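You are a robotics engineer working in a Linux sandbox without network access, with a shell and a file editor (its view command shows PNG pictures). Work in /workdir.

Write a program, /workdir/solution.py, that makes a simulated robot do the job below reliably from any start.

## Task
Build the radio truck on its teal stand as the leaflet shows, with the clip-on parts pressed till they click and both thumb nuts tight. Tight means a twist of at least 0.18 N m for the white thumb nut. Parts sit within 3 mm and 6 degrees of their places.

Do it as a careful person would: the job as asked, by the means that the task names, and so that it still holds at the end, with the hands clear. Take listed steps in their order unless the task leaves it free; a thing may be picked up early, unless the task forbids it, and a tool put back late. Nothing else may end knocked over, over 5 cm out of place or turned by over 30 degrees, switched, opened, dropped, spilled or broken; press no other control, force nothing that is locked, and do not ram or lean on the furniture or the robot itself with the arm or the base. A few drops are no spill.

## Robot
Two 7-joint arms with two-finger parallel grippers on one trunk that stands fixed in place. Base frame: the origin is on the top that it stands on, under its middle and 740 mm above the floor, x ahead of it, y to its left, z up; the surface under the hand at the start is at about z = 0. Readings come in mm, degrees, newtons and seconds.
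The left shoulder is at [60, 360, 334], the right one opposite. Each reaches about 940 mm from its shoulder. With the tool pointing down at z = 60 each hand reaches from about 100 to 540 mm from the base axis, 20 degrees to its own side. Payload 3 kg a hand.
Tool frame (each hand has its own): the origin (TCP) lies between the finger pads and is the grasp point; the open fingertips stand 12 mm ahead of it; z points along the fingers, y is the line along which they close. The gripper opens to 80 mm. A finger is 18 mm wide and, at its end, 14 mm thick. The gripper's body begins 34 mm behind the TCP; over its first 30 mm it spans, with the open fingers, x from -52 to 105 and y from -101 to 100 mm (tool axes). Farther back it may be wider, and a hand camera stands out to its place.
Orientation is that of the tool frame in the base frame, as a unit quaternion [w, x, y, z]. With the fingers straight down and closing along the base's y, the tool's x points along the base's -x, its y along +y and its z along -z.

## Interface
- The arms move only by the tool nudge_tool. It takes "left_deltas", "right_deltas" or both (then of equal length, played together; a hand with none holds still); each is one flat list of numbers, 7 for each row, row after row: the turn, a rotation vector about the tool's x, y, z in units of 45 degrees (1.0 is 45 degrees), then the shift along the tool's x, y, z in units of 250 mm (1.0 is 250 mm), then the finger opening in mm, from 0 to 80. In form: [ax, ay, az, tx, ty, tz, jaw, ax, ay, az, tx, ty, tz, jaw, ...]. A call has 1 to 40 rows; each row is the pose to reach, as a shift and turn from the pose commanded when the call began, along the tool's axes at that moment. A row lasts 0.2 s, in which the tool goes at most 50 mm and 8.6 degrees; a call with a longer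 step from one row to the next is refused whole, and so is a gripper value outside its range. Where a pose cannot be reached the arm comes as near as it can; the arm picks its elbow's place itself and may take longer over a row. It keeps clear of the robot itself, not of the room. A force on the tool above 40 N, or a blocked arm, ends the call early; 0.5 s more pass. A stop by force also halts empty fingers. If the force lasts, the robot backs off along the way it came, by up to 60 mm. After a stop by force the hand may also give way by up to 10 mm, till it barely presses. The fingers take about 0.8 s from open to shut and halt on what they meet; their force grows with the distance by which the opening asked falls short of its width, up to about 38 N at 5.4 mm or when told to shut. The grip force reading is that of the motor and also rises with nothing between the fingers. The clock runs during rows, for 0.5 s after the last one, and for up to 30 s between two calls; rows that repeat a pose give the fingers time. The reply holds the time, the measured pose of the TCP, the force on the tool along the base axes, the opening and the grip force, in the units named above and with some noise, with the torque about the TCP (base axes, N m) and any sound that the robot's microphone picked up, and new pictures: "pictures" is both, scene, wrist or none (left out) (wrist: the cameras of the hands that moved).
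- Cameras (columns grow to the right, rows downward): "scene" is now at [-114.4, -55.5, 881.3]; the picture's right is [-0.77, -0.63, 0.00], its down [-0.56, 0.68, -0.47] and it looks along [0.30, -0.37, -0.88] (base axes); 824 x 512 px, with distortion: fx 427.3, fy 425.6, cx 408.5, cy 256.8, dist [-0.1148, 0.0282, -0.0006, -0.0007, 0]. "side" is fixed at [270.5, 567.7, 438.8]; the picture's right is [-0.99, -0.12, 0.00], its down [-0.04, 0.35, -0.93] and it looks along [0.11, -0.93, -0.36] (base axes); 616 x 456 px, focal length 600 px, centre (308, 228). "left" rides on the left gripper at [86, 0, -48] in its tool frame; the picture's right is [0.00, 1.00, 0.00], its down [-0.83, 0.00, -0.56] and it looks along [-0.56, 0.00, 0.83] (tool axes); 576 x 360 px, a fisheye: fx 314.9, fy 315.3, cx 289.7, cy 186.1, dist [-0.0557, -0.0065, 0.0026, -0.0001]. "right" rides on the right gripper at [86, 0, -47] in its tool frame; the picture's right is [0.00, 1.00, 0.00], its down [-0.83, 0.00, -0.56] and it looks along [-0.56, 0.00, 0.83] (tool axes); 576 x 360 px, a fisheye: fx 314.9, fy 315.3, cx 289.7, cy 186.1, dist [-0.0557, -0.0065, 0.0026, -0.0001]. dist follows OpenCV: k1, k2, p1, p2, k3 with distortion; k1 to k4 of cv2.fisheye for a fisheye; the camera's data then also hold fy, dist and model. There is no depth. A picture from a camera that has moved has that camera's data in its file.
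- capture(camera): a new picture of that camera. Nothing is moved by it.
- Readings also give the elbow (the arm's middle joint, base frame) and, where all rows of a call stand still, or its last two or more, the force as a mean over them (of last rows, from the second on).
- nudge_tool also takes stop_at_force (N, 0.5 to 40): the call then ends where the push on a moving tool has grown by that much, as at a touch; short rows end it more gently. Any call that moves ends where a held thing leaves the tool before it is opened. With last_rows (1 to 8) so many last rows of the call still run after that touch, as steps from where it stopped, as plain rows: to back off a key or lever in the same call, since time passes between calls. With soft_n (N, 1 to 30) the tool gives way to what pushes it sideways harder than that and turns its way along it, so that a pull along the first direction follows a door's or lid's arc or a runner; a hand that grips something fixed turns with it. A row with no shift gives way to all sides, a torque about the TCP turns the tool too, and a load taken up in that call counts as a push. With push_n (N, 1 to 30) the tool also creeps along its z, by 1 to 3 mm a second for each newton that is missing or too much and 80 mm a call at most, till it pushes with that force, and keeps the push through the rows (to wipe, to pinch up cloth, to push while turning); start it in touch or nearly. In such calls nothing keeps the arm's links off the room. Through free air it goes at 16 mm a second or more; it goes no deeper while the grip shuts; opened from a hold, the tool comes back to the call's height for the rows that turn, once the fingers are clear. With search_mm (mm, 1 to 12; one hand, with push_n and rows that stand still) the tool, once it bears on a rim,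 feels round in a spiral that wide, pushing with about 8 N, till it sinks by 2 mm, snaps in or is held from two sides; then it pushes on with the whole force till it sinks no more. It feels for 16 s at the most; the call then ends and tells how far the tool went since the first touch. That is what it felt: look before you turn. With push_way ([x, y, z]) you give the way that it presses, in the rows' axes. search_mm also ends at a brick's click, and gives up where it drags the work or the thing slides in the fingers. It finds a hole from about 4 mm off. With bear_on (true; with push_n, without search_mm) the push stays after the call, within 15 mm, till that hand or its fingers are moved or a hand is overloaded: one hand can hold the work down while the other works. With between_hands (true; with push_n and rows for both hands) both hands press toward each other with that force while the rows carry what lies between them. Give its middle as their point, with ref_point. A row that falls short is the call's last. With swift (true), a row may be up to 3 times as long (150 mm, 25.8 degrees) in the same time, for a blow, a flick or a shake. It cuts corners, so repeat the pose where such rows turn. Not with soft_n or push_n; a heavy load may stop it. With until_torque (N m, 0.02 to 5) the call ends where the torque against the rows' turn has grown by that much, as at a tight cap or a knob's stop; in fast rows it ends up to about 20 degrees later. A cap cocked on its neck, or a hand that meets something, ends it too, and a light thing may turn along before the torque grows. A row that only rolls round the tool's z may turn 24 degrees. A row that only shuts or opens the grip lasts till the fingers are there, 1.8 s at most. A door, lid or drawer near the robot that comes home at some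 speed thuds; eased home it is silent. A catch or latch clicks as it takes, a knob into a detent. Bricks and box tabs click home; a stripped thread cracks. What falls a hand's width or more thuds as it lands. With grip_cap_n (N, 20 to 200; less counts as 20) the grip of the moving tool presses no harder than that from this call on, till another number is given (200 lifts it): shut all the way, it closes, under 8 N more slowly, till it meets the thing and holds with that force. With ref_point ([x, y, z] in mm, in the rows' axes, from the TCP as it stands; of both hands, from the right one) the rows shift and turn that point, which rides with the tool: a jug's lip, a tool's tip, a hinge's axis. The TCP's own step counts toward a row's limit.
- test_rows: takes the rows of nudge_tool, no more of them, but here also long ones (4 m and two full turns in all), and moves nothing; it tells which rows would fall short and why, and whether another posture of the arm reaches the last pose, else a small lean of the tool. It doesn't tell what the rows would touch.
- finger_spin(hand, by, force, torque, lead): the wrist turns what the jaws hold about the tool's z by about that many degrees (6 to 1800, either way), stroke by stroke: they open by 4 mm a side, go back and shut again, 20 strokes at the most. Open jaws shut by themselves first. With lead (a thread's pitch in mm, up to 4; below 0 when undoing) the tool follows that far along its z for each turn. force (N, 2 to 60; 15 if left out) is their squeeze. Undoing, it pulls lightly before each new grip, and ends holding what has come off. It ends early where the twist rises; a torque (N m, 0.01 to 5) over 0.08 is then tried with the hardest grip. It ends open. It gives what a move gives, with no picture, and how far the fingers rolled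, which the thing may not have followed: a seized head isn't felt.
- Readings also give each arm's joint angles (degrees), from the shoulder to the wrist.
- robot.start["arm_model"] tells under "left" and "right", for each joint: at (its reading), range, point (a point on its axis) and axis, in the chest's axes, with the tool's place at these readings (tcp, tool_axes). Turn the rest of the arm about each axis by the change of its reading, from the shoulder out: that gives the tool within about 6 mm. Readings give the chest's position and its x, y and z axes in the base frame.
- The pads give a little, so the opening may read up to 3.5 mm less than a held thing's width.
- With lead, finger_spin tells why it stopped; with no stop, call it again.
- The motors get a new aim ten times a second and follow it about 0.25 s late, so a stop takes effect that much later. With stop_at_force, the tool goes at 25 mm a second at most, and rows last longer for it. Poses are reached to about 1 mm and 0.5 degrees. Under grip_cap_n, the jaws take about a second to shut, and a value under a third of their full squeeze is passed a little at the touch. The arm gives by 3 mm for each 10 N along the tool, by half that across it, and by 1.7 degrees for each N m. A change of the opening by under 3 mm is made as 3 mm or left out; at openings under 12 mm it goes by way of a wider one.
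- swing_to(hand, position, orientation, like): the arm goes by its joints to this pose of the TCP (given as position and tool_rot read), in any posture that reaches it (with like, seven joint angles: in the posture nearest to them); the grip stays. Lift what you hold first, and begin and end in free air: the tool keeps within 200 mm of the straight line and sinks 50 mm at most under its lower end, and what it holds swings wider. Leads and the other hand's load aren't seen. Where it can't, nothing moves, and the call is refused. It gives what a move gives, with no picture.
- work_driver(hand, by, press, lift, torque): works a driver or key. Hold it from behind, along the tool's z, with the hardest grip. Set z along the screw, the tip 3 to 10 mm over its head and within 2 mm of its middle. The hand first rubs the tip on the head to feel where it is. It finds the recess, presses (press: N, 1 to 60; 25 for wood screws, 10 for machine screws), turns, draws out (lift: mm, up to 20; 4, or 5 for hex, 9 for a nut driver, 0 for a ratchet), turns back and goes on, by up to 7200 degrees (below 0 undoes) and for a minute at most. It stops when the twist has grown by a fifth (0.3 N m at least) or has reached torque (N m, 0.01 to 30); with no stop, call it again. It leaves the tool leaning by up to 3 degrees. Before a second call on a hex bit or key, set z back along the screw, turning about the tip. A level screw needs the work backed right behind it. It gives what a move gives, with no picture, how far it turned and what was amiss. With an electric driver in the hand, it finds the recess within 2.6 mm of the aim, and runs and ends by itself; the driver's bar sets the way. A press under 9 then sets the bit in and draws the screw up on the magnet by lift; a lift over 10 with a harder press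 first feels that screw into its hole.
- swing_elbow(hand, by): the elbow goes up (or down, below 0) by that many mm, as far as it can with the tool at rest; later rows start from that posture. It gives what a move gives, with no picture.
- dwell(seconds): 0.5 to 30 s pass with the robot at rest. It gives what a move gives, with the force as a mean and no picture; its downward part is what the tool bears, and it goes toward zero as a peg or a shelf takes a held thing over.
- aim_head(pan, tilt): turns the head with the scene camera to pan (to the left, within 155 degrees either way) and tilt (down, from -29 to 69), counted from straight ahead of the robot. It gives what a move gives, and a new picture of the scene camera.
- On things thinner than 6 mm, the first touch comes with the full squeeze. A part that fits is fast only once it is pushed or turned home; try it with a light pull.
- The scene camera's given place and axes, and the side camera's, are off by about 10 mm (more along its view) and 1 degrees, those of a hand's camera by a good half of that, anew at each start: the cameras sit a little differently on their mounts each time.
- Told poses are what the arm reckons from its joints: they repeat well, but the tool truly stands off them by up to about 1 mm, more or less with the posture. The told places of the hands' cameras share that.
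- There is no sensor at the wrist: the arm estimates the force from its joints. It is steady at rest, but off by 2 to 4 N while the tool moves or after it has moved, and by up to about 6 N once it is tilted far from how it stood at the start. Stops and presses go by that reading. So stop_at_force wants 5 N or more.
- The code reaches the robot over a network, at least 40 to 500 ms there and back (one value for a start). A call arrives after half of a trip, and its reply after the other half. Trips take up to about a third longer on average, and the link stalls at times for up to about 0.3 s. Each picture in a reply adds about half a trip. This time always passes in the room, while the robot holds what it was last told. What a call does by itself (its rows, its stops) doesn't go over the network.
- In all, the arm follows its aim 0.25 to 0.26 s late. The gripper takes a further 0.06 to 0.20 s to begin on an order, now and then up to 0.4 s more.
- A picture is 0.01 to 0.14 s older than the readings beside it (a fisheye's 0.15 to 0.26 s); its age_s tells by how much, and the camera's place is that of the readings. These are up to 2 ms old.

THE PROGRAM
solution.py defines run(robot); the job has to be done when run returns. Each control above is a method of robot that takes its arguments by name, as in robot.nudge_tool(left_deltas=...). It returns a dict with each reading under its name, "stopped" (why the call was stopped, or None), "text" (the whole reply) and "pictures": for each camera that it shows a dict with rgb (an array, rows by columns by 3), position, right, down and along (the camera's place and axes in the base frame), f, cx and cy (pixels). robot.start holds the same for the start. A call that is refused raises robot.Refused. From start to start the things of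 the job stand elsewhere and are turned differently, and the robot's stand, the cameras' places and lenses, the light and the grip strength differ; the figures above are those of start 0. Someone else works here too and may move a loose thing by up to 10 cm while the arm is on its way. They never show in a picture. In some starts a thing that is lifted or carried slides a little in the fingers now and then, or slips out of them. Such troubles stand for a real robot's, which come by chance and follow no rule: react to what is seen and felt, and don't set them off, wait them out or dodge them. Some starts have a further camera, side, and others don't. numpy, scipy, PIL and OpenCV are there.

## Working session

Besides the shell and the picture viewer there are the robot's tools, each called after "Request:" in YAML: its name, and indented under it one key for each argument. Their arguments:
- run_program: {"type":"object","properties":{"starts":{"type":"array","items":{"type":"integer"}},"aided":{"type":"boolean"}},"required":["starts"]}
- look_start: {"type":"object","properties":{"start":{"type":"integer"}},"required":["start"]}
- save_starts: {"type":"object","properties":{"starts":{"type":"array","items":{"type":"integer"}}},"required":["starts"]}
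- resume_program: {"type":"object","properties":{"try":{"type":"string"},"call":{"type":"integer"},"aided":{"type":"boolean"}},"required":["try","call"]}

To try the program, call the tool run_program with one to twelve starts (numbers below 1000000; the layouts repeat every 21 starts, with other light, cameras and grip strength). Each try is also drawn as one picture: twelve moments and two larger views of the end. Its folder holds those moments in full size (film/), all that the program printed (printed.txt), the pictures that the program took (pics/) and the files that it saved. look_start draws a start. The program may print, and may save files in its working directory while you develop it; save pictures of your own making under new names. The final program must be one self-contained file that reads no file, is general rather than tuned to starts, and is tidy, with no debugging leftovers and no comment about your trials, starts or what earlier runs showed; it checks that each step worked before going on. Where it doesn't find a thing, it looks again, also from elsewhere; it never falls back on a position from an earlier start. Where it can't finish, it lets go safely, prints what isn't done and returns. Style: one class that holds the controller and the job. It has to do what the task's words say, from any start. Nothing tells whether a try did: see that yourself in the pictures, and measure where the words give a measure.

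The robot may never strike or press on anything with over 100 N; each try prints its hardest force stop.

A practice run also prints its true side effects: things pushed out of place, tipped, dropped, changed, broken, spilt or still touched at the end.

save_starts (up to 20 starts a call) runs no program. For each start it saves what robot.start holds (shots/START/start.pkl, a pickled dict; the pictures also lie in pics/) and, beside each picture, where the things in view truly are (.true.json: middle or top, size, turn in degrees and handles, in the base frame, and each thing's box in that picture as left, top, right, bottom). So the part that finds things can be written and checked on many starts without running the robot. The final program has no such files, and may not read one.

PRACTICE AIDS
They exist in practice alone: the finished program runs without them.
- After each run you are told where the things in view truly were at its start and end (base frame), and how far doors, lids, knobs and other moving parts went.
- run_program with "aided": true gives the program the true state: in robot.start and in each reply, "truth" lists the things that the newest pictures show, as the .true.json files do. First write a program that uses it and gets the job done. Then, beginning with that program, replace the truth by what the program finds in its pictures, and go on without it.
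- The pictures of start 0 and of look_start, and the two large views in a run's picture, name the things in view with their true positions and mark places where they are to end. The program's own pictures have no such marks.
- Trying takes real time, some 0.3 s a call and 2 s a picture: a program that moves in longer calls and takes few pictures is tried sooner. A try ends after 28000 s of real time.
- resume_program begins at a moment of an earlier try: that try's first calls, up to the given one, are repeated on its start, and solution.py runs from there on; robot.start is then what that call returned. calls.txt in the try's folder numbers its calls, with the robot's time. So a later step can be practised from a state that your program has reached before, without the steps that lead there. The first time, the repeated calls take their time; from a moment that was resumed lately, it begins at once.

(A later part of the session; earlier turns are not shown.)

```bash
cd /workdir
cat dev/lg.sh; grep -n "gears\|geared\|plain" runs/067_start45/log.txt | cut -c1-170 | head -40
```

```text
#!/bin/bash
# lg.sh RUN_startS from to : log lines without routine ones
awk -v a=${2:-0} -v b=${3:-99999} '$1>=a && $1<=b' /workdir/runs/$1*/log.txt | grep -v "^[0-9]* \(carrier\|tipped\|spin\|sink\|shut\|pushed\|steady\|--\) " | grep -v " grip .* $" | grep -v "heard: snap\|stopped nudge row .*touch\|stopped finge" | awk '!($2=="place" && $(NF-7)+0>0.5)' | awk '!($2=="inspect" && $(NF-7)+0<2.5 && $(NF-6)+0>0.5)' | cut -c1-${W:-150}
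3:84 gears [0.57 -0.60]
45:245 gears [0.57 -0.60]
85:348 -- geared axle 1 563s
86:348 == geared axle right 0.30 [0 -43 4 0 0 -90] 8.00 4.00 [0 0]
87:350 place geared axle 0.87 [0.2 0.1 -0.1 -0.1 0.0 0.1] 6
88:352 place geared axle 0.13 [0.0 -0.0 -0.0 -0.0 0.0 0.0] 7
90:385 found geared axle 1.23 [201.2 166.2 27.8] [0.0 0.0 1.0]
91:385 gears [0.60 -0.60]
92:385 seek geared axle 14 []
93:385 -- geared axle 2 603s
94:385 == geared axle right 0.30 [0 -43 -4 -125 125 4] 8.00 4.00 [3 4]
95:388 place geared axle 0.87 [-0.1 -0.1 0.0 -0.1 0.0 -0.0] 6
96:390 place geared axle 0.87 [0.0 0.0 -0.0 0.0 0.0 0.0] 7
105:414 inspect geared axle 0.34 0.81 [-0.4 0.8 -0.2 -0.2 -0.1 -0.1]
106:414 -- plain axle 1 638s
107:414 == plain axle left 0.00 [0 43 4 0 0 90] 8.00 4.00 [0 0]
108:419 place plain axle 0.89 [0.2 0.0 0.1 -0.1 0.0 -0.0] 6
109:421 place plain axle 0.78 [0.1 -0.1 -0.3 -0.0 0.0 0.1] 7
118:445 inspect plain axle 0.14 0.84 [-0.2 -0.8 -0.1 -0.0 0.1 -0.2]
156:555 inspect geared axle 0.41 0.84 [-0.3 1.0 -0.4 0.0 0.0 -0.0]
158:555 inspect plain axle 0.31 0.78 [-0.2 -0.8 -0.2 -0.2 0.2 -0.2]
```

```bash
cd /workdir; W=150 dev/lg.sh 067_start52 0 700 | head -150
```

```text
22 mount left [-3.7 1.6 3.6 -0.6 0.2 -0.4] [325.2 0.1 -0.2] [0.63 2291]
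73 mount right [5.2 -7.1 4.6 -0.5 0.1 -0.1] [325.4 -0.7 -0.7] [0.65 2240]
85 found motor 0.78 [284.0 252.6 9.5] [-0.0 0.0 1.0]
85 gears [0.28 -0.61]
85 shift plain axle left 0.26 0.00 [145.00 -143.21]
108 shift seat right 0.60 0.13 [430.00 -279.21]
127 shift roll bar right 1.06 3.81 [415.55 -423.24]
144 shift exhaust right 0.83 2.66 [426.90 182.24]
149 place exhaust 0.45 [-0.1 -0.1 -0.0 -1.0 -0.0 0.0] 7
161 shift chassis left 4.61 1.01 [250.00 -263.21]
182 == chassis left 0.55 [-20 0 14 0 0 0] 8.00 4.00 [0 0]
193 place chassis 0.50 [-0.9 -0.3 -0.1 -0.0 -0.0 0.6] 1
213 shift motor right 0.68 1.51 [460.00 108.49]
232 == motor left 1.51 [8 3 20 0 0 0] 8.00 2.00 [0 0]
260 pecks [4.3 3.9 2.8] at [1.4 -0.8 -0.0] [1.3 -0.7 -0.0]
270 == battery left 1.18 [-16 0 20 -13 0 180] 8.00 4.00 [7 7]
292 inspect battery 9.34 0.67 [12.9 0.3 1.0 -0.2 -23.8 -0.1]
300 shift receiver right 2.17 0.38 [280.00 246.79]
326 == receiver right 0.38 [0 0 17 0 0 0] 8.00 4.00 [0 0]
331   short right [280.7 247.5 21.3] [1.1 0.9 4.6] 1.30 [83 46 -14 101 16 36 60] []
331 == receiver right 0.38 [0 0 17 0 0 0] 8.00 4.00 [0 0]
339 == receiver left 1.93 [0 0 21 -37 0 176] 8.00 4.00 [23 24]
362 pecks [0.42] at [0.0 0.0 0.0] [-0.6 -0.3 -0.3]
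370 inspect receiver 0.62 0.27 [-0.2 0.1 0.5 -0.2 -0.3 -0.3]
380 inspect receiver 0.43 0.15 [-1.8 0.5 -0.1 -0.0 -0.4 -0.1]
389 inspect receiver 0.53 0.08 [0.3 0.1 -0.5 0.1 0.0 -0.2]
411 found receiver 1.40 [253.6 -45.4 7.5] [0.0 -0.0 -1.0]
411 gears [0.28 0.00]
411 seek receiver 11 []
411 shift receiver right 1.49 5.63 [280.00 246.79]
419   short right [248.5 -44.6 17.7] [-0.1 0.8 3.7] 0.93 [70 20 -10 160 -6 -2 -110] []
419 shift receiver right 2.26 5.63 [280.00 246.79]
426 place receiver 0.48 [0.1 -0.0 0.0 0.0 -0.1 0.0] 7
427 shift receiver left 2.69 5.63 [280.00 246.79]
438 shift receiver right 3.72 5.63 [280.00 246.79]
448 shift receiver right 4.31 5.63 [280.00 246.79]
456 shift receiver left 4.75 5.63 [280.00 246.79]
467 no plan receiver [254.0 -46.1 14.4] [-0.0 0.0 -1.0]
478 shift receiver left 1.82 6.22 [265.00 -263.21]
483 shift receiver left 3.81 6.22 [265.00 -263.21]
490 shift receiver right 5.75 5.63 [280.00 246.79]
500 shift receiver right 6.26 5.63 [280.00 246.79]
508 shift receiver left 5.74 6.22 [265.00 -263.21]
519 shift receiver left 6.63 5.63 [280.00 246.79]
527 no plan receiver [253.4 -45.2 15.0] [-0.0 -0.0 -1.0]
538 shift receiver right 7.66 5.63 [280.00 246.79]
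546   short right [248.3 -44.4 17.5] [-0.1 0.7 3.4] 0.92 [71 20 -10 160 -5 -2 -110] []
546 shift receiver right 8.20 5.63 [280.00 246.79]
554 shift receiver left 7.68 6.22 [265.00 -263.21]
565 shift receiver left 8.61 5.63 [280.00 246.79]
573 shift receiver right 9.73 5.63 [280.00 246.79]
584 shift receiver left 9.89 6.22 [265.00 -263.21]
595 no plan receiver [253.7 -45.2 14.5] [-0.0 -0.0 -1.0]
605 shift receiver right 10.19 5.63 [280.00 246.79]
614 shift receiver left 10.59 5.63 [280.00 246.79]
625 shift receiver right 11.67 5.63 [280.00 246.79]
636 shift receiver right 12.17 5.63 [280.00 246.79]
643 shift receiver left 11.59 6.22 [265.00 -263.21]
654 shift receiver left 12.65 5.63 [280.00 246.79]
662 no plan receiver [253.8 -45.4 14.9] [-0.0 -0.0 -1.0]
673 review bull bar 0.48
673 review aerial 0.40
673 shift receiver right 13.76 5.63 [280.00 246.79]
682 shift receiver right 14.26 5.63 [280.00 246.79]
689 shift receiver left 13.80 6.22 [265.00 -263.21]
700 shift receiver left 14.63 5.63 [280.00 246.79]
```

```bash
cd /workdir; cat dev/t_tr.py; cd dev; ../py t_tr.py 067_start45 "geared axle" 0 460 2>&1 | cut -c1-200 | head -30; ls ../runs/067_start45 | head -20; ls ../runs/067_start45/pics | awk -F_ '$1>400 && $1<450' | head -30
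```

```text
from wrap import *
import sys
run,name=sys.argv[1:3]; last=None
for v in views_of(run):
    for t in v.truth:
        if name in t.get('name',''):
            s=str({k:x for k,x in t.items() if k not in('box','name','size')})
            if s!=last and v.n>=int(sys.argv[3]) and v.n<=int(sys.argv[4]): print(v.n,s[:200])
            last=s
7 {'centre': [220.0, 255.0, 27.0], 'yaw': 111.0, 'tilt': 0, 'foot_top_z': [0.0, 55.0]}
352 {'centre': [201.0, 166.0, 28.0], 'yaw': 34.0, 'tilt': 127, 'foot_top_z': [-11.0, 67.0]}
393 {'centre': [202.0, 165.0, 27.0], 'yaw': 35.0, 'tilt': 128, 'foot_top_z': [-11.0, 66.0]}
398 {'centre': [326.0, 73.0, 142.0], 'yaw': 87.0, 'tilt': 127, 'foot_top_z': [101.0, 183.0]}
400 {'centre': [327.0, 73.0, 88.0], 'yaw': 87.0, 'tilt': 127, 'foot_top_z': [48.0, 129.0]}
402 {'centre': [327.0, 72.0, 71.0], 'yaw': 87.0, 'tilt': 127, 'foot_top_z': [30.0, 111.0]}
405 {'centre': [327.0, 72.0, 58.0], 'yaw': 87.0, 'tilt': 127, 'foot_top_z': [18.0, 99.0]}
414 {'centre': [327.0, 73.0, 53.0], 'yaw': 89.0, 'tilt': 127, 'foot_top_z': [14.0, 92.0]}
445 {'centre': [327.0, 72.0, 53.0], 'yaw': 89.0, 'tilt': 127, 'foot_top_z': [14.0, 92.0]}
calls.txt
film
film.png
log.txt
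pics
printed.txt
solution.py
state101.pkl
state120.pkl
state140.pkl
state157.pkl
state175.pkl
state211.pkl
state245.pkl
state302.pkl
state324.pkl
state348.pkl
state385.pkl
state414.pkl
state445.pkl
401_right.json
401_right.png
405_right.json
405_right.png
407_right.json
407_right.png
409_right.json
409_right.png
411_right.json
411_right.png
413_right.json
413_right.png
415_right.json
415_right.png
417_right.json
417_right.png
419_right.json
419_right.png
422_right.json
422_right.png
425_right.json
425_right.png
428_right.json
428_right.png
430_right.json
430_right.png
432_right.json
432_right.png
435_right.json
435_right.png
```

```bash
cd /workdir; awk '$1>=270 && $1<=440' runs/067_start52/log.txt | cut -c1-170; cd dev; ../py t_tr.py 067_start52 "receiver" 290 1100 2>&1 | cut -c1-200 | head -30;  ../py t_tr.py 067_start52 "chassis" 200 1100 2>&1 | cut -c1-200 | head -30
```

```text
270 -- battery 1 420s
270 == battery left 1.18 [-16 0 20 -13 0 180] 8.00 4.00 [7 7]
272 place battery 0.78 [-0.0 -0.1 0.2 -0.0 0.0 0.0] 6
274 place battery 0.72 [-0.1 -0.1 0.2 -0.1 0.1 0.2] 7
276 shut 26.10 26.20 33.90 [0.1 0.2 0.1 0.0 0.2 0.3]
281 carrier [-0.4 -0.1 -0.0 -0.0 -0.0 0.1] [0.07 165]
283 carrier [-0.4 -0.3 0.0 -0.0 -0.0 0.0] [0.07 309]
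285 carrier [-0.4 -0.3 -0.1 -0.0 -0.0 0.0] [0.08 433]
287 sink [-0.4 0.1 0.5] [1.1 0.4 1.5]
288 sink [-0.1 0.2 0.2] [1.0 0.4 1.5]
292 carrier [-0.2 -0.3 -0.0 0.0 0.0 -0.0] [0.04 290]
292 inspect battery 9.34 0.67 [12.9 0.3 1.0 -0.2 -23.8 -0.1]
300 carrier [0.6 -0.5 0.0 0.0 0.0 -0.0] [0.04 1310]
300 inspect battery 1.94 0.68 [0.5 -0.0 -1.8 -0.4 0.2 1.8]
300 -- receiver 1 448s
300 shift receiver right 2.17 0.38 [280.00 246.79]
309 place receiver 1.12 [0.0 -0.0 -0.1 -0.1 -0.0 -0.3] 6
311 place receiver 0.99 [0.1 0.1 0.3 -0.0 0.0 -0.0] 7
313 shut 21.40 21.60 33.90 [0.1 0.1 -0.2 -0.3 0.0 -0.3]
323   stopped nudge row 2 (right hand): touch [0.3 0.1 1.5]
326 == receiver right 0.38 [0 0 17 0 0 0] 8.00 4.00 [0 0]
328 place receiver 1.24 [-0.5 -0.3 -0.2 -0.0 -0.0 0.0] 1
330 place receiver 1.00 [0.1 0.1 -0.2 -0.0 -0.0 -0.1] 2
331   short right [280.7 247.5 21.3] [1.1 0.9 4.6] 1.30 [83 46 -14 101 16 36 60] []
331 -- receiver 2 480s
331 == receiver right 0.38 [0 0 17 0 0 0] 8.00 4.00 [0 0]
336 place receiver 1.06 [-0.9 -0.0 -0.4 -0.0 -0.1 -0.1] 3
338 place receiver 0.94 [0.2 -0.0 -0.7 -0.0 0.1 0.2] 4
339   stopped nudge row 3 (right hand): touch [-0.8 0.6 1.6]
339 -- receiver 3 487s
339 == receiver left 1.93 [0 0 21 -37 0 176] 8.00 4.00 [23 24]
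346 place receiver 1.22 [0.2 -0.9 -0.0 0.0 0.0 0.6] 1
348 place receiver 1.22 [0.1 -0.1 -0.0 0.0 0.1 -0.2] 2
350 shut 31.00 31.60 34.00 [-0.1 0.4 -0.7 0.1 -0.2 0.0]
356 carrier [0.3 0.2 0.0 -0.0 0.0 0.1] [0.05 173]
358 carrier [0.1 0.2 -0.1 -0.0 0.0 0.2] [0.02 312]
360 carrier [0.2 -0.0 0.0 0.0 -0.0 0.0] [0.01 429]
362 pecks [0.42] at [0.0 0.0 0.0] [-0.6 -0.3 -0.3]
363 pushed [-0.5 -1.3 -7.8] 2.30
364 pushed [0.2 -2.4 -9.2] 7.90
365 pushed [0.2 -2.5 -9.3] 14.10
370 carrier [0.5 -0.2 -0.1 0.0 0.0 0.1] [0.06 244]
370 inspect receiver 0.62 0.27 [-0.2 0.1 0.5 -0.2 -0.3 -0.3]
380 carrier [0.1 -0.4 0.0 -0.0 -0.0 -0.1] [0.03 1255]
380 inspect receiver 0.43 0.15 [-1.8 0.5 -0.1 -0.0 -0.4 -0.1]
389 carrier [-0.4 -0.5 0.1 -0.0 0.0 -0.1] [0.04 1238]
389 inspect receiver 0.53 0.08 [0.3 0.1 -0.5 0.1 0.0 -0.2]
411 found receiver 1.40 [253.6 -45.4 7.5] [0.0 -0.0 -1.0]
411 gears [0.28 0.00]
411 seek receiver 11 []
411 -- receiver 4 559s
411 shift receiver right 1.49 5.63 [280.00 246.79]
416 place receiver 1.11 [0.1 -0.1 0.2 0.0 0.0 0.1] 6
418 place receiver 0.78 [0.2 -0.1 0.5 -0.0 -0.0 0.4] 7
419   short right [248.5 -44.6 17.7] [-0.1 0.8 3.7] 0.93 [70 20 -10 160 -6 -2 -110] []
419 shift receiver right 2.26 5.63 [280.00 246.79]
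424 place receiver 0.83 [0.1 -0.3 0.1 0.0 -0.0 0.1] 7
426 place receiver 0.48 [0.1 -0.0 0.0 0.0 -0.1 0.0] 7
427   stopped nudge row 3 (right hand): touch [-0.6 -0.6 0.3]
427 shift receiver left 2.69 5.63 [280.00 246.79]
435 place receiver 0.83 [0.0 -0.0 0.0 0.0 -0.0 -0.1] 7
437 place receiver 0.72 [0.1 0.1 0.1 -0.1 -0.0 0.1] 7
438   stopped nudge row 3 (left hand): touch [-0.9 -0.4 2.3]
438 shift receiver right 3.72 5.63 [280.00 246.79]
314 {'centre': [125.0, -33.0, 8.0], 'yaw': -86.0, 'tilt': 0, 'foot_top_z': [0.0, 16.0]}
321 {'centre': [280.0, 248.0, 129.0], 'yaw': 180.0, 'tilt': 0, 'foot_top_z': [121.0, 137.0]}
328 {'centre': [280.0, 247.0, 8.0], 'yaw': 180.0, 'tilt': 0, 'foot_top_z': [0.0, 16.0]}
351 {'centre': [280.0, 248.0, 8.0], 'yaw': -179.0, 'tilt': 0, 'foot_top_z': [0.0, 16.0]}
356 {'centre': [325.0, -39.0, 125.0], 'yaw': -90.0, 'tilt': 0, 'foot_top_z': [117.0, 133.0]}
358 {'centre': [326.0, -38.0, 80.0], 'yaw': -90.0, 'tilt': 0, 'foot_top_z': [72.0, 88.0]}
360 {'centre': [326.0, -38.0, 62.0], 'yaw': -90.0, 'tilt': 0, 'foot_top_z': [54.0, 70.0]}
370 {'centre': [253.0, -45.0, 8.0], 'yaw': -94.0, 'tilt': 180, 'foot_top_z': [0.0, 16.0]}
849 {'centre': [253.0, -45.0, 8.0], 'yaw': -94.0, 'tilt': 180, 'foot_top_z': [0.0, 17.0]}
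855 {'centre': [280.0, 246.0, 127.0], 'yaw': -30.0, 'tilt': 179, 'foot_top_z': [119.0, 136.0]}
865 {'centre': [280.0, 246.0, 10.0], 'yaw': -30.0, 'tilt': 179, 'foot_top_z': [2.0, 18.0]}
870 {'centre': [282.0, 246.0, 8.0], 'yaw': -30.0, 'tilt': 180, 'foot_top_z': [0.0, 16.0]}
876 {'centre': [281.0, 245.0, 132.0], 'yaw': 118.0, 'tilt': 114, 'foot_top_z': [118.0, 145.0]}
886 {'centre': [285.0, 245.0, 11.0], 'yaw': 126.0, 'tilt': 90, 'foot_top_z': [0.0, 22.0]}
923 {'centre': [285.0, 245.0, 11.0], 'yaw': 106.0, 'tilt': 90, 'foot_top_z': [0.0, 22.0]}
929 {'centre': [276.0, 244.0, 135.0], 'yaw': 30.0, 'tilt': 36, 'foot_top_z': [122.0, 148.0]}
936 {'centre': [276.0, 244.0, 8.0], 'yaw': 29.0, 'tilt': 0, 'foot_top_z': [0.0, 16.0]}
963 {'centre': [276.0, 243.0, 8.0], 'yaw': 28.0, 'tilt': 0, 'foot_top_z': [0.0, 16.0]}
968 {'centre': [326.0, -37.0, 125.0], 'yaw': -90.0, 'tilt': 0, 'foot_top_z': [117.0, 133.0]}
970 {'centre': [326.0, -37.0, 79.0], 'yaw': -90.0, 'tilt': 0, 'foot_top_z': [71.0, 87.0]}
972 {'centre': [326.0, -37.0, 61.0], 'yaw': -91.0, 'tilt': 0, 'foot_top_z': [53.0, 69.0]}
982 {'centre': [313.0, -107.0, 11.0], 'yaw': -145.0, 'tilt': 90, 'foot_top_z': [0.0, 22.0]}
202 {'centre': [325.0, -1.0, 156.0], 'yaw': -90.0, 'tilt': 0, 'foot_top_z': [123.0, 189.0]}
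204 {'centre': [325.0, 0.0, 99.0], 'yaw': -90.0, 'tilt': 0, 'foot_top_z': [66.0, 132.0]}
206 {'centre': [325.0, 0.0, 81.0], 'yaw': -90.0, 'tilt': 0, 'foot_top_z': [48.0, 114.0]}
213 {'centre': [325.0, 0.0, 67.0], 'yaw': -90.0, 'tilt': 0, 'foot_top_z': [34.0, 99.0]}
272 {'centre': [229.0, 86.0, 19.0], 'yaw': -116.0, 'tilt': 122, 'foot_top_z': [-20.0, 59.0]}
328 {'centre': [229.0, 87.0, 19.0], 'yaw': -116.0, 'tilt': 122, 'foot_top_z': [-20.0, 59.0]}
346 {'centre': [229.0, 88.0, 19.0], 'yaw': -116.0, 'tilt': 122, 'foot_top_z': [-20.0, 59.0]}
351 {'centre': [233.0, 79.0, 34.0], 'yaw': -112.0, 'tilt': 120, 'foot_top_z': [-25.0, 92.0]}
356 {'centre': [234.0, 79.0, 19.0], 'yaw': -111.0, 'tilt': 122, 'foot_top_z': [-20.0, 59.0]}
424 {'centre': [240.0, 78.0, 26.0], 'yaw': -118.0, 'tilt': 90, 'foot_top_z': [0.0, 52.0]}
435 {'centre': [241.0, 79.0, 26.0], 'yaw': -118.0, 'tilt': 90, 'foot_top_z': [0.0, 52.0]}
445 {'centre': [240.0, 79.0, 26.0], 'yaw': -118.0, 'tilt': 90, 'foot_top_z': [0.0, 52.0]}
453 {'centre': [241.0, 79.0, 26.0], 'yaw': -118.0, 'tilt': 90, 'foot_top_z': [0.0, 52.0]}
464 {'centre': [241.0, 80.0, 26.0], 'yaw': -118.0, 'tilt': 90, 'foot_top_z': [0.0, 52.0]}
497 {'centre': [240.0, 80.0, 26.0], 'yaw': -118.0, 'tilt': 90, 'foot_top_z': [0.0, 52.0]}
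516 {'centre': [240.0, 81.0, 26.0], 'yaw': -118.0, 'tilt': 90, 'foot_top_z': [0.0, 52.0]}
562 {'centre': [240.0, 82.0, 26.0], 'yaw': -118.0, 'tilt': 90, 'foot_top_z': [0.0, 52.0]}
640 {'centre': [240.0, 83.0, 26.0], 'yaw': -118.0, 'tilt': 90, 'foot_top_z': [0.0, 52.0]}
686 {'centre': [240.0, 84.0, 26.0], 'yaw': -118.0, 'tilt': 90, 'foot_top_z': [0.0, 52.0]}
697 {'centre': [240.0, 85.0, 26.0], 'yaw': -118.0, 'tilt': 90, 'foot_top_z': [0.0, 52.0]}
734 {'centre': [240.0, 86.0, 26.0], 'yaw': -119.0, 'tilt': 90, 'foot_top_z': [0.0, 52.0]}
750 {'centre': [240.0, 86.0, 26.0], 'yaw': -118.0, 'tilt': 90, 'foot_top_z': [0.0, 52.0]}
779 {'centre': [241.0, 86.0, 26.0], 'yaw': -118.0, 'tilt': 90, 'foot_top_z': [0.0, 52.0]}
787 {'centre': [240.0, 86.0, 26.0], 'yaw': -118.0, 'tilt': 90, 'foot_top_z': [0.0, 52.0]}
815 {'centre': [240.0, 87.0, 26.0], 'yaw': -118.0, 'tilt': 90, 'foot_top_z': [0.0, 52.0]}
870 {'centre': [243.0, 86.0, 26.0], 'yaw': -121.0, 'tilt': 90, 'foot_top_z': [0.0, 52.0]}
886 {'centre': [244.0, 83.0, 26.0], 'yaw': -123.0, 'tilt': 90, 'foot_top_z': [0.0, 52.0]}
```

```bash
cd /workdir; awk '$1>=232 && $1<=272' runs/067_start52/log.txt | cut -c1-170; sed -n '256,276p' runs/067_start52/calls.txt | cut -c1-200; ls runs/067_start52/pics | grep png | awk -F_ '$1>240 && $1<300' | tr '\n' ' '; cat dev/multi.py | head -40; cat dev/wrap.py
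```

```text
232 == motor left 1.51 [8 3 20 0 0 0] 8.00 2.00 [0 0]
237 place motor 0.61 [1.3 0.3 -0.0 0.0 -0.0 0.6] 1
239 place motor 0.82 [-1.7 0.3 -0.1 0.0 -0.0 -0.8] 2
241 shut 32.20 32.40 33.60 [-0.5 -0.2 -0.5 0.2 0.1 0.3]
246 carrier [-0.6 -0.5 -0.1 -0.0 -0.1 0.0] [0.37 252]
248 carrier [-1.1 -0.6 0.1 -0.0 -0.1 0.0] [0.39 429]
250 carrier [-1.0 -0.6 0.1 -0.0 -0.2 0.0] [0.40 587]
251 steady 0.97
260 pecks [4.3 3.9 2.8] at [1.4 -0.8 -0.0] [1.3 -0.7 -0.0]
261    heard: snap
261 pushed [0.2 0.4 -2.5] 18.80 [-0.0 0.3 0.6] 26.10
270 -- battery 1 420s
270 == battery left 1.18 [-16 0 20 -13 0 180] 8.00 4.00 [7 7]
272 place battery 0.78 [-0.0 -0.1 0.2 -0.0 0.0 0.0] 6
256 510.5 s nudge_tool
257 511.9 s nudge_tool
258 516.4 s nudge_tool
259 521.1 s nudge_tool
260 525.8 s nudge_tool
261 528.2 s nudge_tool
262 529.5 s nudge_tool
263 530.7 s nudge_tool
264 531.7 s nudge_tool
265 536.4 s nudge_tool
266 537.4 s nudge_tool
267 539.3 s swing_to
268 540.8 s nudge_tool
269 542.0 s nudge_tool
270 543.0 s nudge_tool
271 545.1 s swing_to
272 546.3 s nudge_tool
273 548.2 s nudge_tool
274 549.2 s nudge_tool
275 552.2 s nudge_tool
276 553.6 s nudge_tool
241_left.png 243_left.png 251_left.png 256_right.png 259_right.png 262_right.png 266_right.png 277_left.png 279_left.png 282_left.png 286_left.png 288_left.png 291_left.png "multi.py RUN:n:kind[:r] ... -> m1.png (overlay tiles)"
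import sys,subprocess,cv2,numpy as np
from wrap import *
from sv import sheet
SH={}; V={}; ims=[]; S=int(__import__('os').environ.get('S',330)); cols=int(__import__('os').environ.get('C',5))
for a in sys.argv[1:]:
    run,ns,kind,*rest=a.split(':'); r=int(rest[0]) if rest else 80; vs=V.get(run) or V.setdefault(run,views_of(run))
    for n in map(int,ns.split(',')):
        v=dress(min(vs,key=lambda v:abs(v.n-n))); im=np.clip(255*(v.rgb[...,::-1]/np.percentile(v.rgb,99))**0.75,0,255).astype(np.uint8)
        th=[(SH.get(k) or SH.setdefault(k,make_shape(SOLIDS[k])),T,st,k) for k,T,st in v.things]
        c=np.array([288,180.]); z=S/2/r
        m=sorted([(st!='held',norm(T[:3,3]-v.tool[:3,3]),i) for i,(s,T,st,k) in enumerate(th) if k==kind.replace('_',' ')])
        if m: s,T=th[m[0][2]][:2]; c=project(v,apply(T,s.middle))
        M=np.array([[z,0,0],[0,z,0.]]); M[:,2]=z*(r-c); im=cv2.warpAffine(im,M,(S,S),flags=cv2.INTER_CUBIC if z>1 else cv2.INTER_AREA)
        for s,T,st,k in th if len(rest)<2 else []:
            if norm(T[:3,3]-v.tool[:3,3])>330: continue
            pts=seen_edges(v,s,T,[(a,b) for a,b,_,_ in th if b is not T and norm(b[:3,3]-T[:3,3])<150],250)[0]
            for p in project(v,pts)@M[:,:2].T+M[:,2]: cv2.circle(im,(int(round(p[0])),int(round(p[1]))),int(z>1.5),(0,255,0) if st=='held' else (255,0,255),-1)
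        cv2.putText(im,run.split('start')[-1]+':'+str(v.n),(3,14),0,0.5,(0,255,255),1); ims.append(im)
sheet(ims,min(cols,len(ims)),'/workdir/m1.png')
"development wrapper: logs calls and pictures"
from sol import *
import pickle,time,traceback,copy,glob
np.set_printoptions(suppress=True,precision=2,linewidth=200)
def strip(v):
    return Record(**{k:x for k,x in vars(v).items() if k not in('smooth','fields','image')})
def dress(v):
    if v.rgb.ndim<3: v.rgb=cv2.imdecode(v.rgb,1)
    if not hasattr(v,'image'): v.image=(v.rgb.tobytes(),v.rgb.shape); v.rgb=np.frombuffer(v.image[0],np.uint8).reshape(v.image[1])
    return v
def fmt(x):
    if isinstance(x,(float,np.floating)): return '%.2f'%x
    if isinstance(x,(tuple,list,np.ndarray)): return '['+' '.join(('%.1f'%y if len(x)>2 else fmt(y)) if isinstance(y,(float,np.floating)) else fmt(y) for y in x)+']'
    return str(x)
class Counting:
    def __init__(s,robot,b): s.__dict__.update(robot=robot,b=b)
    def __getattr__(s,name):
        x=getattr(s.robot,name)
        if name in('Refused','reply') or not callable(x): return x
        def f(**k):
            r=x(**k); s.b.n+=1; return r
        return f
class Dev(TruckBuilder):
    quiet=(); loud=False
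    def __init__(s,robot):
        s.t0=time.time(); s.n=0; s.trace=[]; s.truth=[]; s.views=[]
        if 'left' not in robot.start.get('pictures',{}) or 'right' not in robot.start['pictures']: robot.start['pictures']=pickle.load(open('/workdir/shots/0/start.pkl','rb'))['pictures']
        super().__init__(Counting(robot,s))
    def note(s,*a):
        if a[0] not in s.quiet: s.log(s.n,*map(fmt,a))
    def log(s,*a):
        if s.loud: print(*a)
        else:
            with open('log.txt','a') as f: print(*a,file=f)
    def call(s,control,**k):
        try: r=super().call(control,**k)
        except InterruptedError:
            s.log(s.n,'  SLIP',(s.state['stopped'] or '')[:50],[l for l in s.state['text'].splitlines() if l.startswith('heard')]); raise
        if r['stopped']=='refused': s.log(s.n,'  refused',control,k.get('hand')); return r
        s.trace.append(control[0] if k.get('pictures','none')=='none' else 'P')
        if r.get('truth'): s.truth=r['truth']
        if r['stopped']: s.log(s.n,'  stopped',control[:5],r['stopped'][:95].replace('stopped in row','row').replace('the force on the tool changed by as much as was asked','touch').split(';')[0],*[fmt(s.force(a)) for a in s.arms if a.name+'_deltas' in k or k.get('hand')==a.name])
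        for l in r['text'].splitlines():
            if l.startswith('heard'): s.log(s.n,'  ',l)
        return r
    def arrived(s,arm,goal):
        ok=super().arrived(arm,goal)
        if not ok and not s.state['stopped']: s.note('  short',arm.name,s.tool(arm)[:3,3],s.tool(arm)[:3,3]-goal[:3,3],apart(s.tool(arm),goal)[1],s.joints(arm).round().astype(int).tolist(),[l[l.find('('):][:90] for l in s.state['text'].splitlines() if 'short' in l or 'reach' in l][:1])
        return ok
    def set_room(s,*a): s.room=a; super().set_room(*a)
    def look(s,arm):
        v=super().look(arm); v.hand=arm.name; v.n=s.n; w=strip(v); w.truth=s.truth; w.rgb=cv2.imencode('.png',np.ascontiguousarray(v.rgb))[1]
        w.things=[(p.kind,p.frame.copy() if p.state!='held' else s.tool([a for a in s.arms if a.load is p][0])@inv(p.grip),p.state) for p in s.parts+[s.stand] if p.state!='lost']
        with open('views.pkl','ab') as f: pickle.dump(w,f)
        return v
    def save(s):
        parts=[{k:(x if k!='views' else [v.n for v in x]) for k,x in vars(p).items() if k not in('shape','carrier')} for p in s.parts]
        arms=[dict(top=a.top,slant=a.slant,jaw=a.jaw,correction=a.correction,aim=a.aim,camera=a.camera,load=[i for i,p in enumerate(s.parts) if p is a.load]) for a in s.arms]
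        pickle.dump(dict(n=s.n,parts=parts,arms=arms,stand=s.stand.frame,room=s.room,extra=getattr(s,'extra',None),parents=getattr(s,'parents',[]),failures=[(a.name,g) for a,g in s.failures],first=[v.n for v in s.first_views],places=[([k for k in s.kit if s.kit[k] is h][0],f) for h,f in s.first_places],phantoms=s.phantoms,missed=s.missed,joints=[s.joints(a) for a in s.arms]),open('state%d.pkl'%s.n,'wb'))
    def load(s,run,n):
        d=pickle.load(open(glob.glob(f'/workdir/runs/{run}*/state{n}.pkl')[0],'rb')); s.n=d['n']; s.set_stand(d['stand']); s.set_room(*(d['room'] if len(d['room'])==3 else (d['room'][0],[(c[:,0].min(),c[:,1].min(),c[:,1].max()) for c in d['room'][2].corners.reshape(-1,8,3)],d['room'][1]))); s.extra=d['extra']; s.parents=d.get('parents',[])+[(run,n)]; s.saved=d
        pool={v.n:v for r,m in s.parents for v in views_of(r) if v.n<=m}; get=lambda v:dress(v) if not isinstance(v,int) else get(pool[v])
        for v in pool.values(): v.frame=v.told@d['arms'][v.hand=='right']['correction']; v.blockers[0]=(s.screens,np.eye(4))
        s.failures=[(s.arms[a=='right'],g) for a,g in d.get('failures',[])]
        s.first_views=[get(v) for v in d.get('first',[])]; s.first_places=[(s.kit[k],f) for k,f in d.get('places',[])]; s.phantoms=d.get('phantoms',[]); s.missed=d.get('missed',[])
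        for p,(kind,carrier,place) in zip(d['parts'],STEPS):
            q=Record(**{'tries':0,'home':p['state']=='fitted','frame':None,**p}); q.shape=s.kit[kind]; q.carrier=next(x for x in s.parts+[s.stand] if x.kind==carrier); q.seat=shift(*place); q.step=len(s.parts); q.views=[get(v) for v in p.get('views',[])]; s.parts.append(q)
        for a,x in zip(s.arms,d['arms']):
            vars(a).update(x); a.load=s.parts[x['load'][0]] if x['load'] else None
    def advance(s,p):
        s.note('--',p.kind,p.tries,'%.0fs'%(time.time()-s.t0)); return super().advance(p)
    def attempt(s,*a):
        s.save(); return super().attempt(*a)
    def report(s):
        import resource; print('calls',s.n,'%.0f s'%(time.time()-s.t0),'cpu %.0f'%time.process_time(),'MB',resource.getrusage(0).ru_maxrss//1000)
    def part(s,kind,i=0): return [p for p in s.parts if p.kind==kind][i]
    def force(s,arm): return np.array(s.state[arm.name+'_contact_force'],float)
def views_of(run):
    f=glob.glob(f'/workdir/runs/{run}*/views.pkl'); out=[]
    if not f: return out
    f=open(f[0],'rb')
    while True:
        try: x=pickle.load(f)
        except EOFError: return out
        out+=x if isinstance(x,list) else [x]
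def runner(body,cls=Dev):
    def run(robot):
        b=cls(robot)
        try: body(b)
        except Exception: print(traceback.format_exc()[-900:])
        b.report()
    return run
```

```bash
cd /workdir; cat src/50_robot.py
```

```text
# ---------------------------------------------------------------- the controller and the job

PARK = np.array([0.0, -15, 0, 60, 0, 90, 0])
FLOOR = 90
EFFORT = np.array([1, 1, 0.8, 0.7, 0.4, 0.4, 0.25])


class TruckBuilder:
    def __init__(self, robot):
        self.robot, self.state, self.sounds = robot, dict(robot.start), []
        self.dice = np.random.default_rng(0)
        self.kit = make_kit()
        self.mounts, self.screens = make_hull(mount_solids() + barred_solids(100)), make_hull(mount_solids())
        self.holds = {kind: make_holds(self.kit[kind], pinches) for kind, pinches in PINCHES.items()}
        self.parts, self.stand, self.failures, self.missed, self.phantoms = [], None, [], [], []
        self.first_views, self.first_places = [], []
        self.set_room(-500, [(480, -1500, 1500)], 2000)
        self.arms = [self.make_arm(name) for name in ("left", "right")]

    def make_arm(self, name):
        chain = make_chain(self.robot.start, name)
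        arm = Record(name=name, chain=chain, balls=arm_balls(chain), jaw=80.0, correction=np.eye(4), load=None,
                     top=0, slant=np.zeros(2))
        arm.aim = self.tool(arm)
        arm.camera = inv(arm.aim) @ make_view(self.robot.start["pictures"][name], np.eye(4)).told
        return arm

    # ------------------------------------------------------------ single calls

    def call(self, control, **arguments):
        """Works a control. Raises InterruptedError if a held part has left the fingers."""
        try:
            reply = getattr(self.robot, control)(**arguments)
        except self.robot.Refused:
            reply = {"stopped": "refused", "text": ""}
        self.state.update(reply)
        self.sounds += [line for line in reply["text"].splitlines() if line.startswith("heard")]
        for arm in self.arms:
            if arm.load and "left the tool" in (reply["stopped"] or ""):
                self.state.update(self.robot.nudge_tool(pictures="none", **{arm.name + "_deltas": [0] * 14}))
            if arm.load and self.state[arm.name + "_gripper_width"] < 2:
                part, arm.load, arm.aim = arm.load, None, self.tool(arm)
                part.frame, part.state = arm.aim @ inv(part.grip), "lost"
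                raise InterruptedError(f"The {part.kind} slipped out of the fingers.")
        return reply

    def clicks(self):
        return sum("snap" in sound or "click" in sound for sound in self.sounds)

    def tool(self, arm):
        frame = shift(*self.state[arm.name + "_position"])
        frame[:3, :3] = Rotation.from_quat(np.roll(self.state[arm.name + "_tool_rot"], -1)).as_matrix()
        return frame

    def joints(self, arm):
        return np.array(self.state[arm.name + "_joint angles"], float)

    def other(self, arm):
        return self.arms[arm is self.arms[0]]

    def play(self, ways, pictures="none", **options):
        """Plays a list of tool frames for each (arm, frames) pair, all in one call."""
        for arm, frames in ways:
            steps = [untwist(inv(arm.aim) @ frame) for frame in frames]
            options[arm.name + "_deltas"] = [float(v) for step in steps for v in (*step[3:] / 45, *step[:3] / 250, arm.jaw)]
        reply = self.call("nudge_tool", pictures=pictures, **options)
        for arm, frames in ways:
            arm.aim = self.tool(arm) if reply["stopped"] or "short by" in reply["text"] else frames[-1]
        return reply

    def glide(self, arm, goal, pace=40, rest=0, **options):
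        """Moves the tool straight to the goal through free air, by at most pace a row. Tells whether it got there."""
        for _ in range(4):
            distance, angle = apart(arm.aim, goal)
            count = int(max(distance / pace, angle / 7.5)) + 1
            frames = list(between(arm.aim, goal, np.arange(1, count + 1) / count)) + [goal] * rest
            self.play([(arm, frames[:40])], **options)
            if count <= 40 or arm.aim is not frames[39]:
                break
        return self.arrived(arm, goal)

    def arrived(self, arm, goal):
        """Whether the tool stands at the goal. If it is farther from its aim than the arm gives, it has lost that aim."""
        if max(np.divide(apart(self.tool(arm), arm.aim), (12, 5))) > 1:
            arm.aim = self.tool(arm)
        return max(np.divide(apart(self.tool(arm), goal), (3, 2))) < 1

    def set_jaw(self, arm, opening):
        arm.jaw = float(np.clip(opening, 0, 80))
        self.play([(arm, [arm.aim] * 2)])
        return self.state[arm.name + "_gripper_width"]

    def look(self, arm):
        picture = self.play([(arm, [arm.aim] * 2)], pictures="wrist")["pictures"][arm.name]
        view = make_view(picture, arm.correction)
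        view.tool, view.opening = self.tool(arm), self.state[arm.name + "_gripper_width"]
        view.blockers = [(self.screens, np.eye(4))]
        for each in self.arms:
            solids = hand_solids(self.state[each.name + "_gripper_width"])
            hand = make_hull(solids[:5] if each is arm else solids)
            hand.planes[:, 3] -= 1.5
            view.blockers.append((hand, self.tool(each)))
        return view

    # ------------------------------------------------------------ travel

    def things(self, *without):
        """The (shape, frame) pairs of the stand and of the parts that lie about or are fitted."""
        return [(part.shape, part.frame) for part in self.parts + [self.stand]
                if part and part.state in ("loose", "fitted") and not any(part is each for each in without)]

    def truck(self):
        """The (shape, frame) pairs of the fitted parts."""
        return [(part.shape, part.frame) for part in self.parts if part.state == "fitted"]

    def gauge(self, arm, load=None, low=False, neighbour=None):
        """A function that gives, for postures, the arm's room to the surroundings and to the robot itself.

        load is a (shape, frame in the tool) pair. With low, the hand may come near the table and the parts."""
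        balls, other = arm.balls, self.other(arm)
        if load:
            centres, radii = cover(apply(arm.chain.tool @ load[1], load[0].skin))
            balls = Record(link=np.r_[balls.link, np.full(len(radii), 7)], centre=np.vstack([balls.centre, centres]),
                           radius=np.r_[balls.radius, radii])
        fixed = ball_centres(other.chain, other.balls, self.joints(other) if neighbour is None else neighbour)[0]
        outer, inner, far = balls.link >= 2, balls.link <= 2, balls.link >= 5
        high = outer & ((balls.link < 6) | (balls.radius > 45)) if low else outer
        tree = cKDTree(np.vstack([apply(frame, shape.skin[::5]) for shape, frame in self.things()] + [[0, 0, -1000]]))

        def measure(joints):
            centres = ball_centres(arm.chain, balls, joints)
            flat, size = centres.reshape(-1, 3), centres.shape[:2]
            room = np.minimum(depths(self.easel, flat).min(1), flat[:, 1] - self.wall).reshape(size) - balls.radius
            parts = tree.query(centres[:, high], distance_upper_bound=90)[0]
            ground = np.minimum(parts - 8, centres[:, high, 2] - (20 if low else FLOOR)) - balls.radius[high]
            body = np.minimum((cdist(flat, fixed) - other.balls.radius - 10).min(1).reshape(size),
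                              depths(self.mounts, flat).min(1).reshape(size) + np.where(high, 0, 30))
            own = norm(centres[:, far, None] - centres[:, None, inner], axis=3) - balls.radius[inner]
            return (np.minimum(room[:, high].min(1), ground.min(1)),
                    np.minimum((body - balls.radius)[:, outer].min(1), (own.min(2) - balls.radius[far]).min(1)))

        return measure

    def route(self, arm, goal, measure):
        """Postures that lead from the present one to the goal along clear straight lines, or None."""
        start, limits = self.joints(arm), arm.chain.limits
        ends = np.array([start, goal])
        slack, wanted = np.minimum(*measure(ends)) - 3, 18 if arm.load else 10

        def clear(one, other):
            shares = np.linspace(0, 1, int(abs((other - one) * EFFORT).max() / 2) + 3)[:, None]
            line = one + shares * (other - one)
            away = abs((line[:, None] - ends) * EFFORT).max(2)
            return (np.minimum(*measure(line)) > np.minimum((slack + 0.6 * away).min(1), wanted)).all()

        if clear(start, goal):
            return [goal]
        shares = self.dice.dirichlet([0.5, 0.5, 0.25], 240)
        spread = self.dice.normal(size=(240, 7)) * self.dice.uniform(2, 22, (240, 1)) / np.sqrt(EFFORT)
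        nodes = np.clip(shares @ [start, goal, PARK] + spread, limits[:, 0] + 8, limits[:, 1] - 8)
        nodes = np.vstack([ends, nodes[np.minimum(*measure(nodes)) > wanted + 10]])
        costs, checked = cdist(nodes * EFFORT, nodes * EFFORT) + 8, set()
        costs[0, 1] = 0
        for _ in range(400):
            before = dijkstra(costs, indices=0, return_predecessors=True)[1]
            if before[1] < 0:
                break
            path = [1]
            while path[0]:
                path.insert(0, before[path[0]])
            for leg in zip(path, path[1:]):
                if leg not in checked and not clear(*nodes[list(leg)]):
                    costs[leg] = 0
                    break
                checked.add(leg)
            else:
                return list(nodes[path[1:]])
        return None

    def hop(self, arm, posture, roomy):
        """Goes to a near posture: by the joints where there is room, else by rows along the same way."""
        start, goal = self.joints(arm), tool_of(arm.chain, posture)[0]
        orientation = np.roll(Rotation.from_matrix(goal[:3, :3]).as_quat(), 1).tolist()
        if roomy:
            reply = self.call("swing_to", hand=arm.name, position=goal[:3, 3].tolist(), orientation=orientation, like=posture.tolist())
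            if reply["stopped"] != "refused":
                arm.aim = self.tool(arm) if reply["stopped"] else goal
                return self.arrived(arm, goal)
        frames = tool_of(arm.chain, start + np.linspace(0, 1, 300)[:, None] * (posture - start))
        frames[0] = arm.aim
        sizes = np.cumsum([max(np.divide(apart(*pair), (30, 6))) for pair in zip(frames, frames[1:])])
        chosen = list(frames[1:][np.diff(sizes.astype(int), prepend=0) > 0]) + [goal]
        for first in range(0, len(chosen), 20):
            self.play([(arm, chosen[first:first + 20])])
            if arm.aim is not chosen[first:first + 20][-1]:
                break
        return self.arrived(arm, goal)

    def retreat(self, arm):
        """Lifts the hand back to the height from which it came down."""
        for most, pace in ((13, 6), (400, 40)):
            climb = min(most, arm.top - arm.aim[2, 3])
            if climb > 2:
                self.glide(arm, shift(*climb * arm.slant, climb) @ arm.aim, pace)

    def travel(self, arm, posture):
        """Takes the arm, with what it holds, to the posture clear of everything. Tells whether it got there."""
        self.retreat(arm)
        arm.top, arm.slant = 0, np.zeros(2)
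        measure = self.gauge(arm, arm.load and (arm.load.shape, inv(arm.load.grip)))
        for _ in range(3):
            way = self.route(arm, posture, measure)
            if way is None:
                return False
            stops = []
            for one, other in zip([self.joints(arm)] + way, way):
                count = int(abs((other - one) * EFFORT).max() / 48) + 1
                stops += [one + (other - one) * (index + 1) / count for index in range(count)]
            for stop in stops:
                line = np.linspace(self.joints(arm), stop, 8)
                if not self.hop(arm, stop, measure(line)[1].min() > 35) or abs(self.joints(arm) - stop).max() > 25:
                    break
            else:
                return True
        return apart(self.tool(arm), tool_of(arm.chain, posture)[0])[0] < 3

    def hover(self, arm, way):
        """Brings the arm, with the other one out of its way, to where a planned way down begins."""
        self.park(self.other(arm))
        return self.hover_beside(arm, way)

    def hover_beside(self, arm, way):
        if not self.travel(arm, way.hover):
            return self.shun(arm, way)
        arm.top, arm.slant = arm.aim[2, 3], way.slant
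        return True

    def shun(self, arm, way):
        """Notes that a way down has failed, so that later plans prefer another."""
        self.failures.append((arm, way.goal))
        return False

    def park(self, arm):
        return abs(self.joints(arm) - PARK).max() < 5 or self.travel(arm, PARK)

    def postures(self, arm, goals, measure, styles=STYLES):
        """For each goal and style a posture, and what it costs (inf if it does not reach the goal freely)."""
        goals = np.reshape(goals, (-1, 4, 4))
        seeds = seed_postures(arm.chain, goals, styles)
        joints, miss = solve(arm.chain, np.repeat(goals, len(styles), 0), seeds, seeds, margin=5)
        room, robot = measure(joints)
        edge = np.minimum(joints - arm.chain.limits[:, 0], arm.chain.limits[:, 1] - joints).min(1)
        costs = (abs(joints[:, 2]) / 100 + (joints[:, 4] / 220) ** 2 + np.maximum(0, 1 - edge / 15) + np.maximum(0, 1 - room / 30)
                 + 1.5 * np.maximum(0, 1 - robot / 60))
        costs = np.where((miss < 0.5) & (room > 8) & (robot > 12), costs, np.inf)
        return joints.reshape(len(goals), -1, 7), costs.reshape(len(goals), -1)

    def best_postures(self, arm, goals, styles):
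        joints, costs = self.postures(arm, goals, self.gauge(arm), styles)
        return joints[np.arange(len(joints)), costs.argmin(1)], costs.min(1)

    # ------------------------------------------------------------ looking round

    def viewpoint(self, arm, target, distance, yaw, tilt):
        """The tool frame at which the hand's camera looks at the target."""
        frame = turn("z", yaw) @ DOWN @ turn("y", tilt)
        return shift(*(target - apply(frame @ arm.camera, [0, 0, distance]))) @ frame

    def find_stand(self):
        """Places the stand roughly by the head's camera, and the wall and the leaflet by the stand."""
        picture = self.state["pictures"]["scene"]
        for pan in (0, -40, 40, -20, None):
            blob = teal_blob(picture["rgb"])
            if len(blob) > 400:
                way, eye = head_ray(picture, blob.mean(0)), np.array(picture["position"])
                place = eye + way * (15 - eye[2]) / way[2]
                self.set_stand(shift(*place[:2]) @ turn("z", -90))
                return True
            if pan is not None:
                for arm in self.arms:
                    self.park(arm)
                self.call("aim_head", pan=pan, tilt=60)
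                picture = self.state["pictures"]["scene"]
        return False

    def set_stand(self, frame):
        self.stand = Record(kind="stand", shape=self.kit["stand"], frame=frame, state="fitted")
        self.set_room(min(frame[1, 3] - 490, -505), [(frame[0, 3] + 170, -1500, 1500)], frame[1, 3] + 365)

    def set_room(self, wall, feet, border):
        """Sets the y of the wall, the feet of the leaflets and the y from which on the table belongs to other work."""
        backdrop = backdrop_solids(feet, (self.stand.frame[0, 3] if self.stand else 275) + 425)
        self.wall, self.border, self.easel = wall, border, make_hull(backdrop)
        sides = [box(-900, 1500, wall - 900, wall, 0, 390, ""), box(150, 1500, border, border + 900, 0, 30, "")]
        self.fixtures = make_hull(mount_solids() + barred_solids(104) + backdrop + sides)

    def circle(self, arm, target, distance, count):
        """Postures from which the hand's camera sees the target from different sides; the other arm makes way."""
        self.park(self.other(arm))
        goals = np.array([self.viewpoint(arm, target, distance, yaw, tilt) @ shift(y=self.dice.choice(BOTH) * distance / 4)
                          for yaw in range(0, 360, 30) for tilt in (-5, 12, 30)])
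        joints, costs = self.best_postures(arm, goals, STYLES[:3])
        chosen = []
        while len(chosen) < count and np.isfinite(costs).any():
            novelty = [min([apart(goal, goals[i])[1] for i in chosen] + [120]) for goal in goals]
            chosen.append(np.argmin(costs - np.array(novelty) / 25))
            costs[chosen[-1]] = np.inf
        return sorted(joints[chosen], key=lambda posture: posture[6])

    def by_reach(self, point):
        """The arms, the one that gets to the point more easily first."""
        return sorted(self.arms, key=lambda arm: strain(norm(point[:2] - arm.chain.points[0, :2])))

    def look_closely(self, part):
        """Pictures of the part from near by and from several sides."""
        target, views = apply(part.frame, part.shape.middle), []
        for distance in (max(175, 235 - target[2]), 270):
            for arm in self.by_reach(target):
                for posture in self.circle(arm, target, distance, 4) if len(views) < 3 else ():
                    arm.jaw = 80.0
                    if self.travel(arm, posture):
                        views.append(self.look(arm))
        return views

    def calibrate(self, arm):
        """Finds how the hand's camera sits, and where the stand is, from pictures of the stand taken from all round."""
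        views, shape = [], self.stand.shape
        for distance in (235, 275, 315):
            for posture in self.circle(arm, self.stand.frame[:3, 3] + [0, 0, 15], distance, 6):
                self.set_jaw(arm, (80, 50, 20)[len(views) % 3])
                if self.travel(arm, posture):
                    views += [view for view in [self.look(arm)] if len(teal_blob(view.rgb)) > 1500]
            if len(views) >= 4:
                arm.correction, frame = find_mount(views, shape)
                self.note("mount", arm.name, untwist(arm.correction), frame[:3, 3], support(views, shape, frame))
                if support(views, shape, frame)[0] > 0.3:
                    self.set_stand(frame)
                    return views
        return []

    def survey(self, arm, cells, wanted, distance):
        """Takes the pictures that best give each cell of the table its wanted number of views, and counts them off."""
        low, high = cells.min(0), cells.max(0)
        targets = [np.r_[self.dice.uniform(low[:2], high[:2]), 0] for _ in range(70)]
        goals = np.array([self.viewpoint(arm, target, distance, yaw + self.dice.uniform(-30, 30), self.dice.uniform(8, 36))
                          for target in targets for yaw in (0, 90, 180, 270)])
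        self.park(self.other(arm))
        joints, costs = self.best_postures(arm, goals, STYLES[:1])
        goals, joints = goals[costs < 1.2], joints[costs < 1.2]
        view, shares = make_view(self.robot.start["pictures"][arm.name], np.eye(4)), []
        for goal in goals:
            view.frame = goal @ arm.camera
            eye, pixels = view.frame[:3, 3], project(view, cells)
            shown = in_picture(view, pixels, 25) & (pixels[:, 1] < 290) & ~hidden(self.screens, np.eye(4), cells, eye)
            shares.append(shown * np.clip(4.2 - 3 * norm(cells - eye, axis=1) / distance, 0, 1))
        shares, chosen, views = np.reshape(shares, (len(goals), len(cells))), [], []
        while len(goals) and len(chosen) < 14:
            gains = np.minimum(shares, np.maximum(wanted, 0)).sum(1)
            if gains.max() < max(1, 0.012 * len(cells)):
                break
            chosen.append(gains.argmax())
            wanted -= shares[chosen[-1]]
            shares[norm((goals @ arm.camera - goals[chosen[-1]] @ arm.camera)[:, :3, 3], axis=1) < 0.22 * distance] = 0
        while chosen:
            index = min(chosen, key=lambda i: norm((joints[i] - self.joints(arm)) * EFFORT))
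            chosen.remove(index)
            if self.travel(arm, joints[index]):
                views.append(self.look(arm))
        return views

    def table_cells(self, low, high):
        cells = np.mgrid[low[0]:high[0]:30, low[1]:high[1]:30, 5:6].reshape(3, -1).T.astype(float)
        free = (depths(self.screens, cells).min(1) > 15) & (depths(self.easel, cells).min(1) > -90)
        return cells[free & (cells[:, 0] > -20) & (cells[:, 1] > self.wall - 70)]

    def look_round(self):
        """Calibrates both hands' cameras and takes pictures of the whole work area."""
        views = []
        for arm in self.arms:
            views += self.calibrate(arm)
            x, y = self.stand.frame[:2, 3]
            if arm is self.arms[0]:
                cells = self.table_cells((-10, y - 560), (x + 300, y + 430))
                wanted = np.full(len(cells), 2.6)
                near = norm(cells[:, :2] - arm.chain.points[0, :2], axis=1) < 820
                share = wanted * near
                views += self.survey(arm, cells, share, 340)
                wanted = share + wanted * ~near
            else:
                views += self.survey(arm, cells, wanted, 340)
        return views
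```

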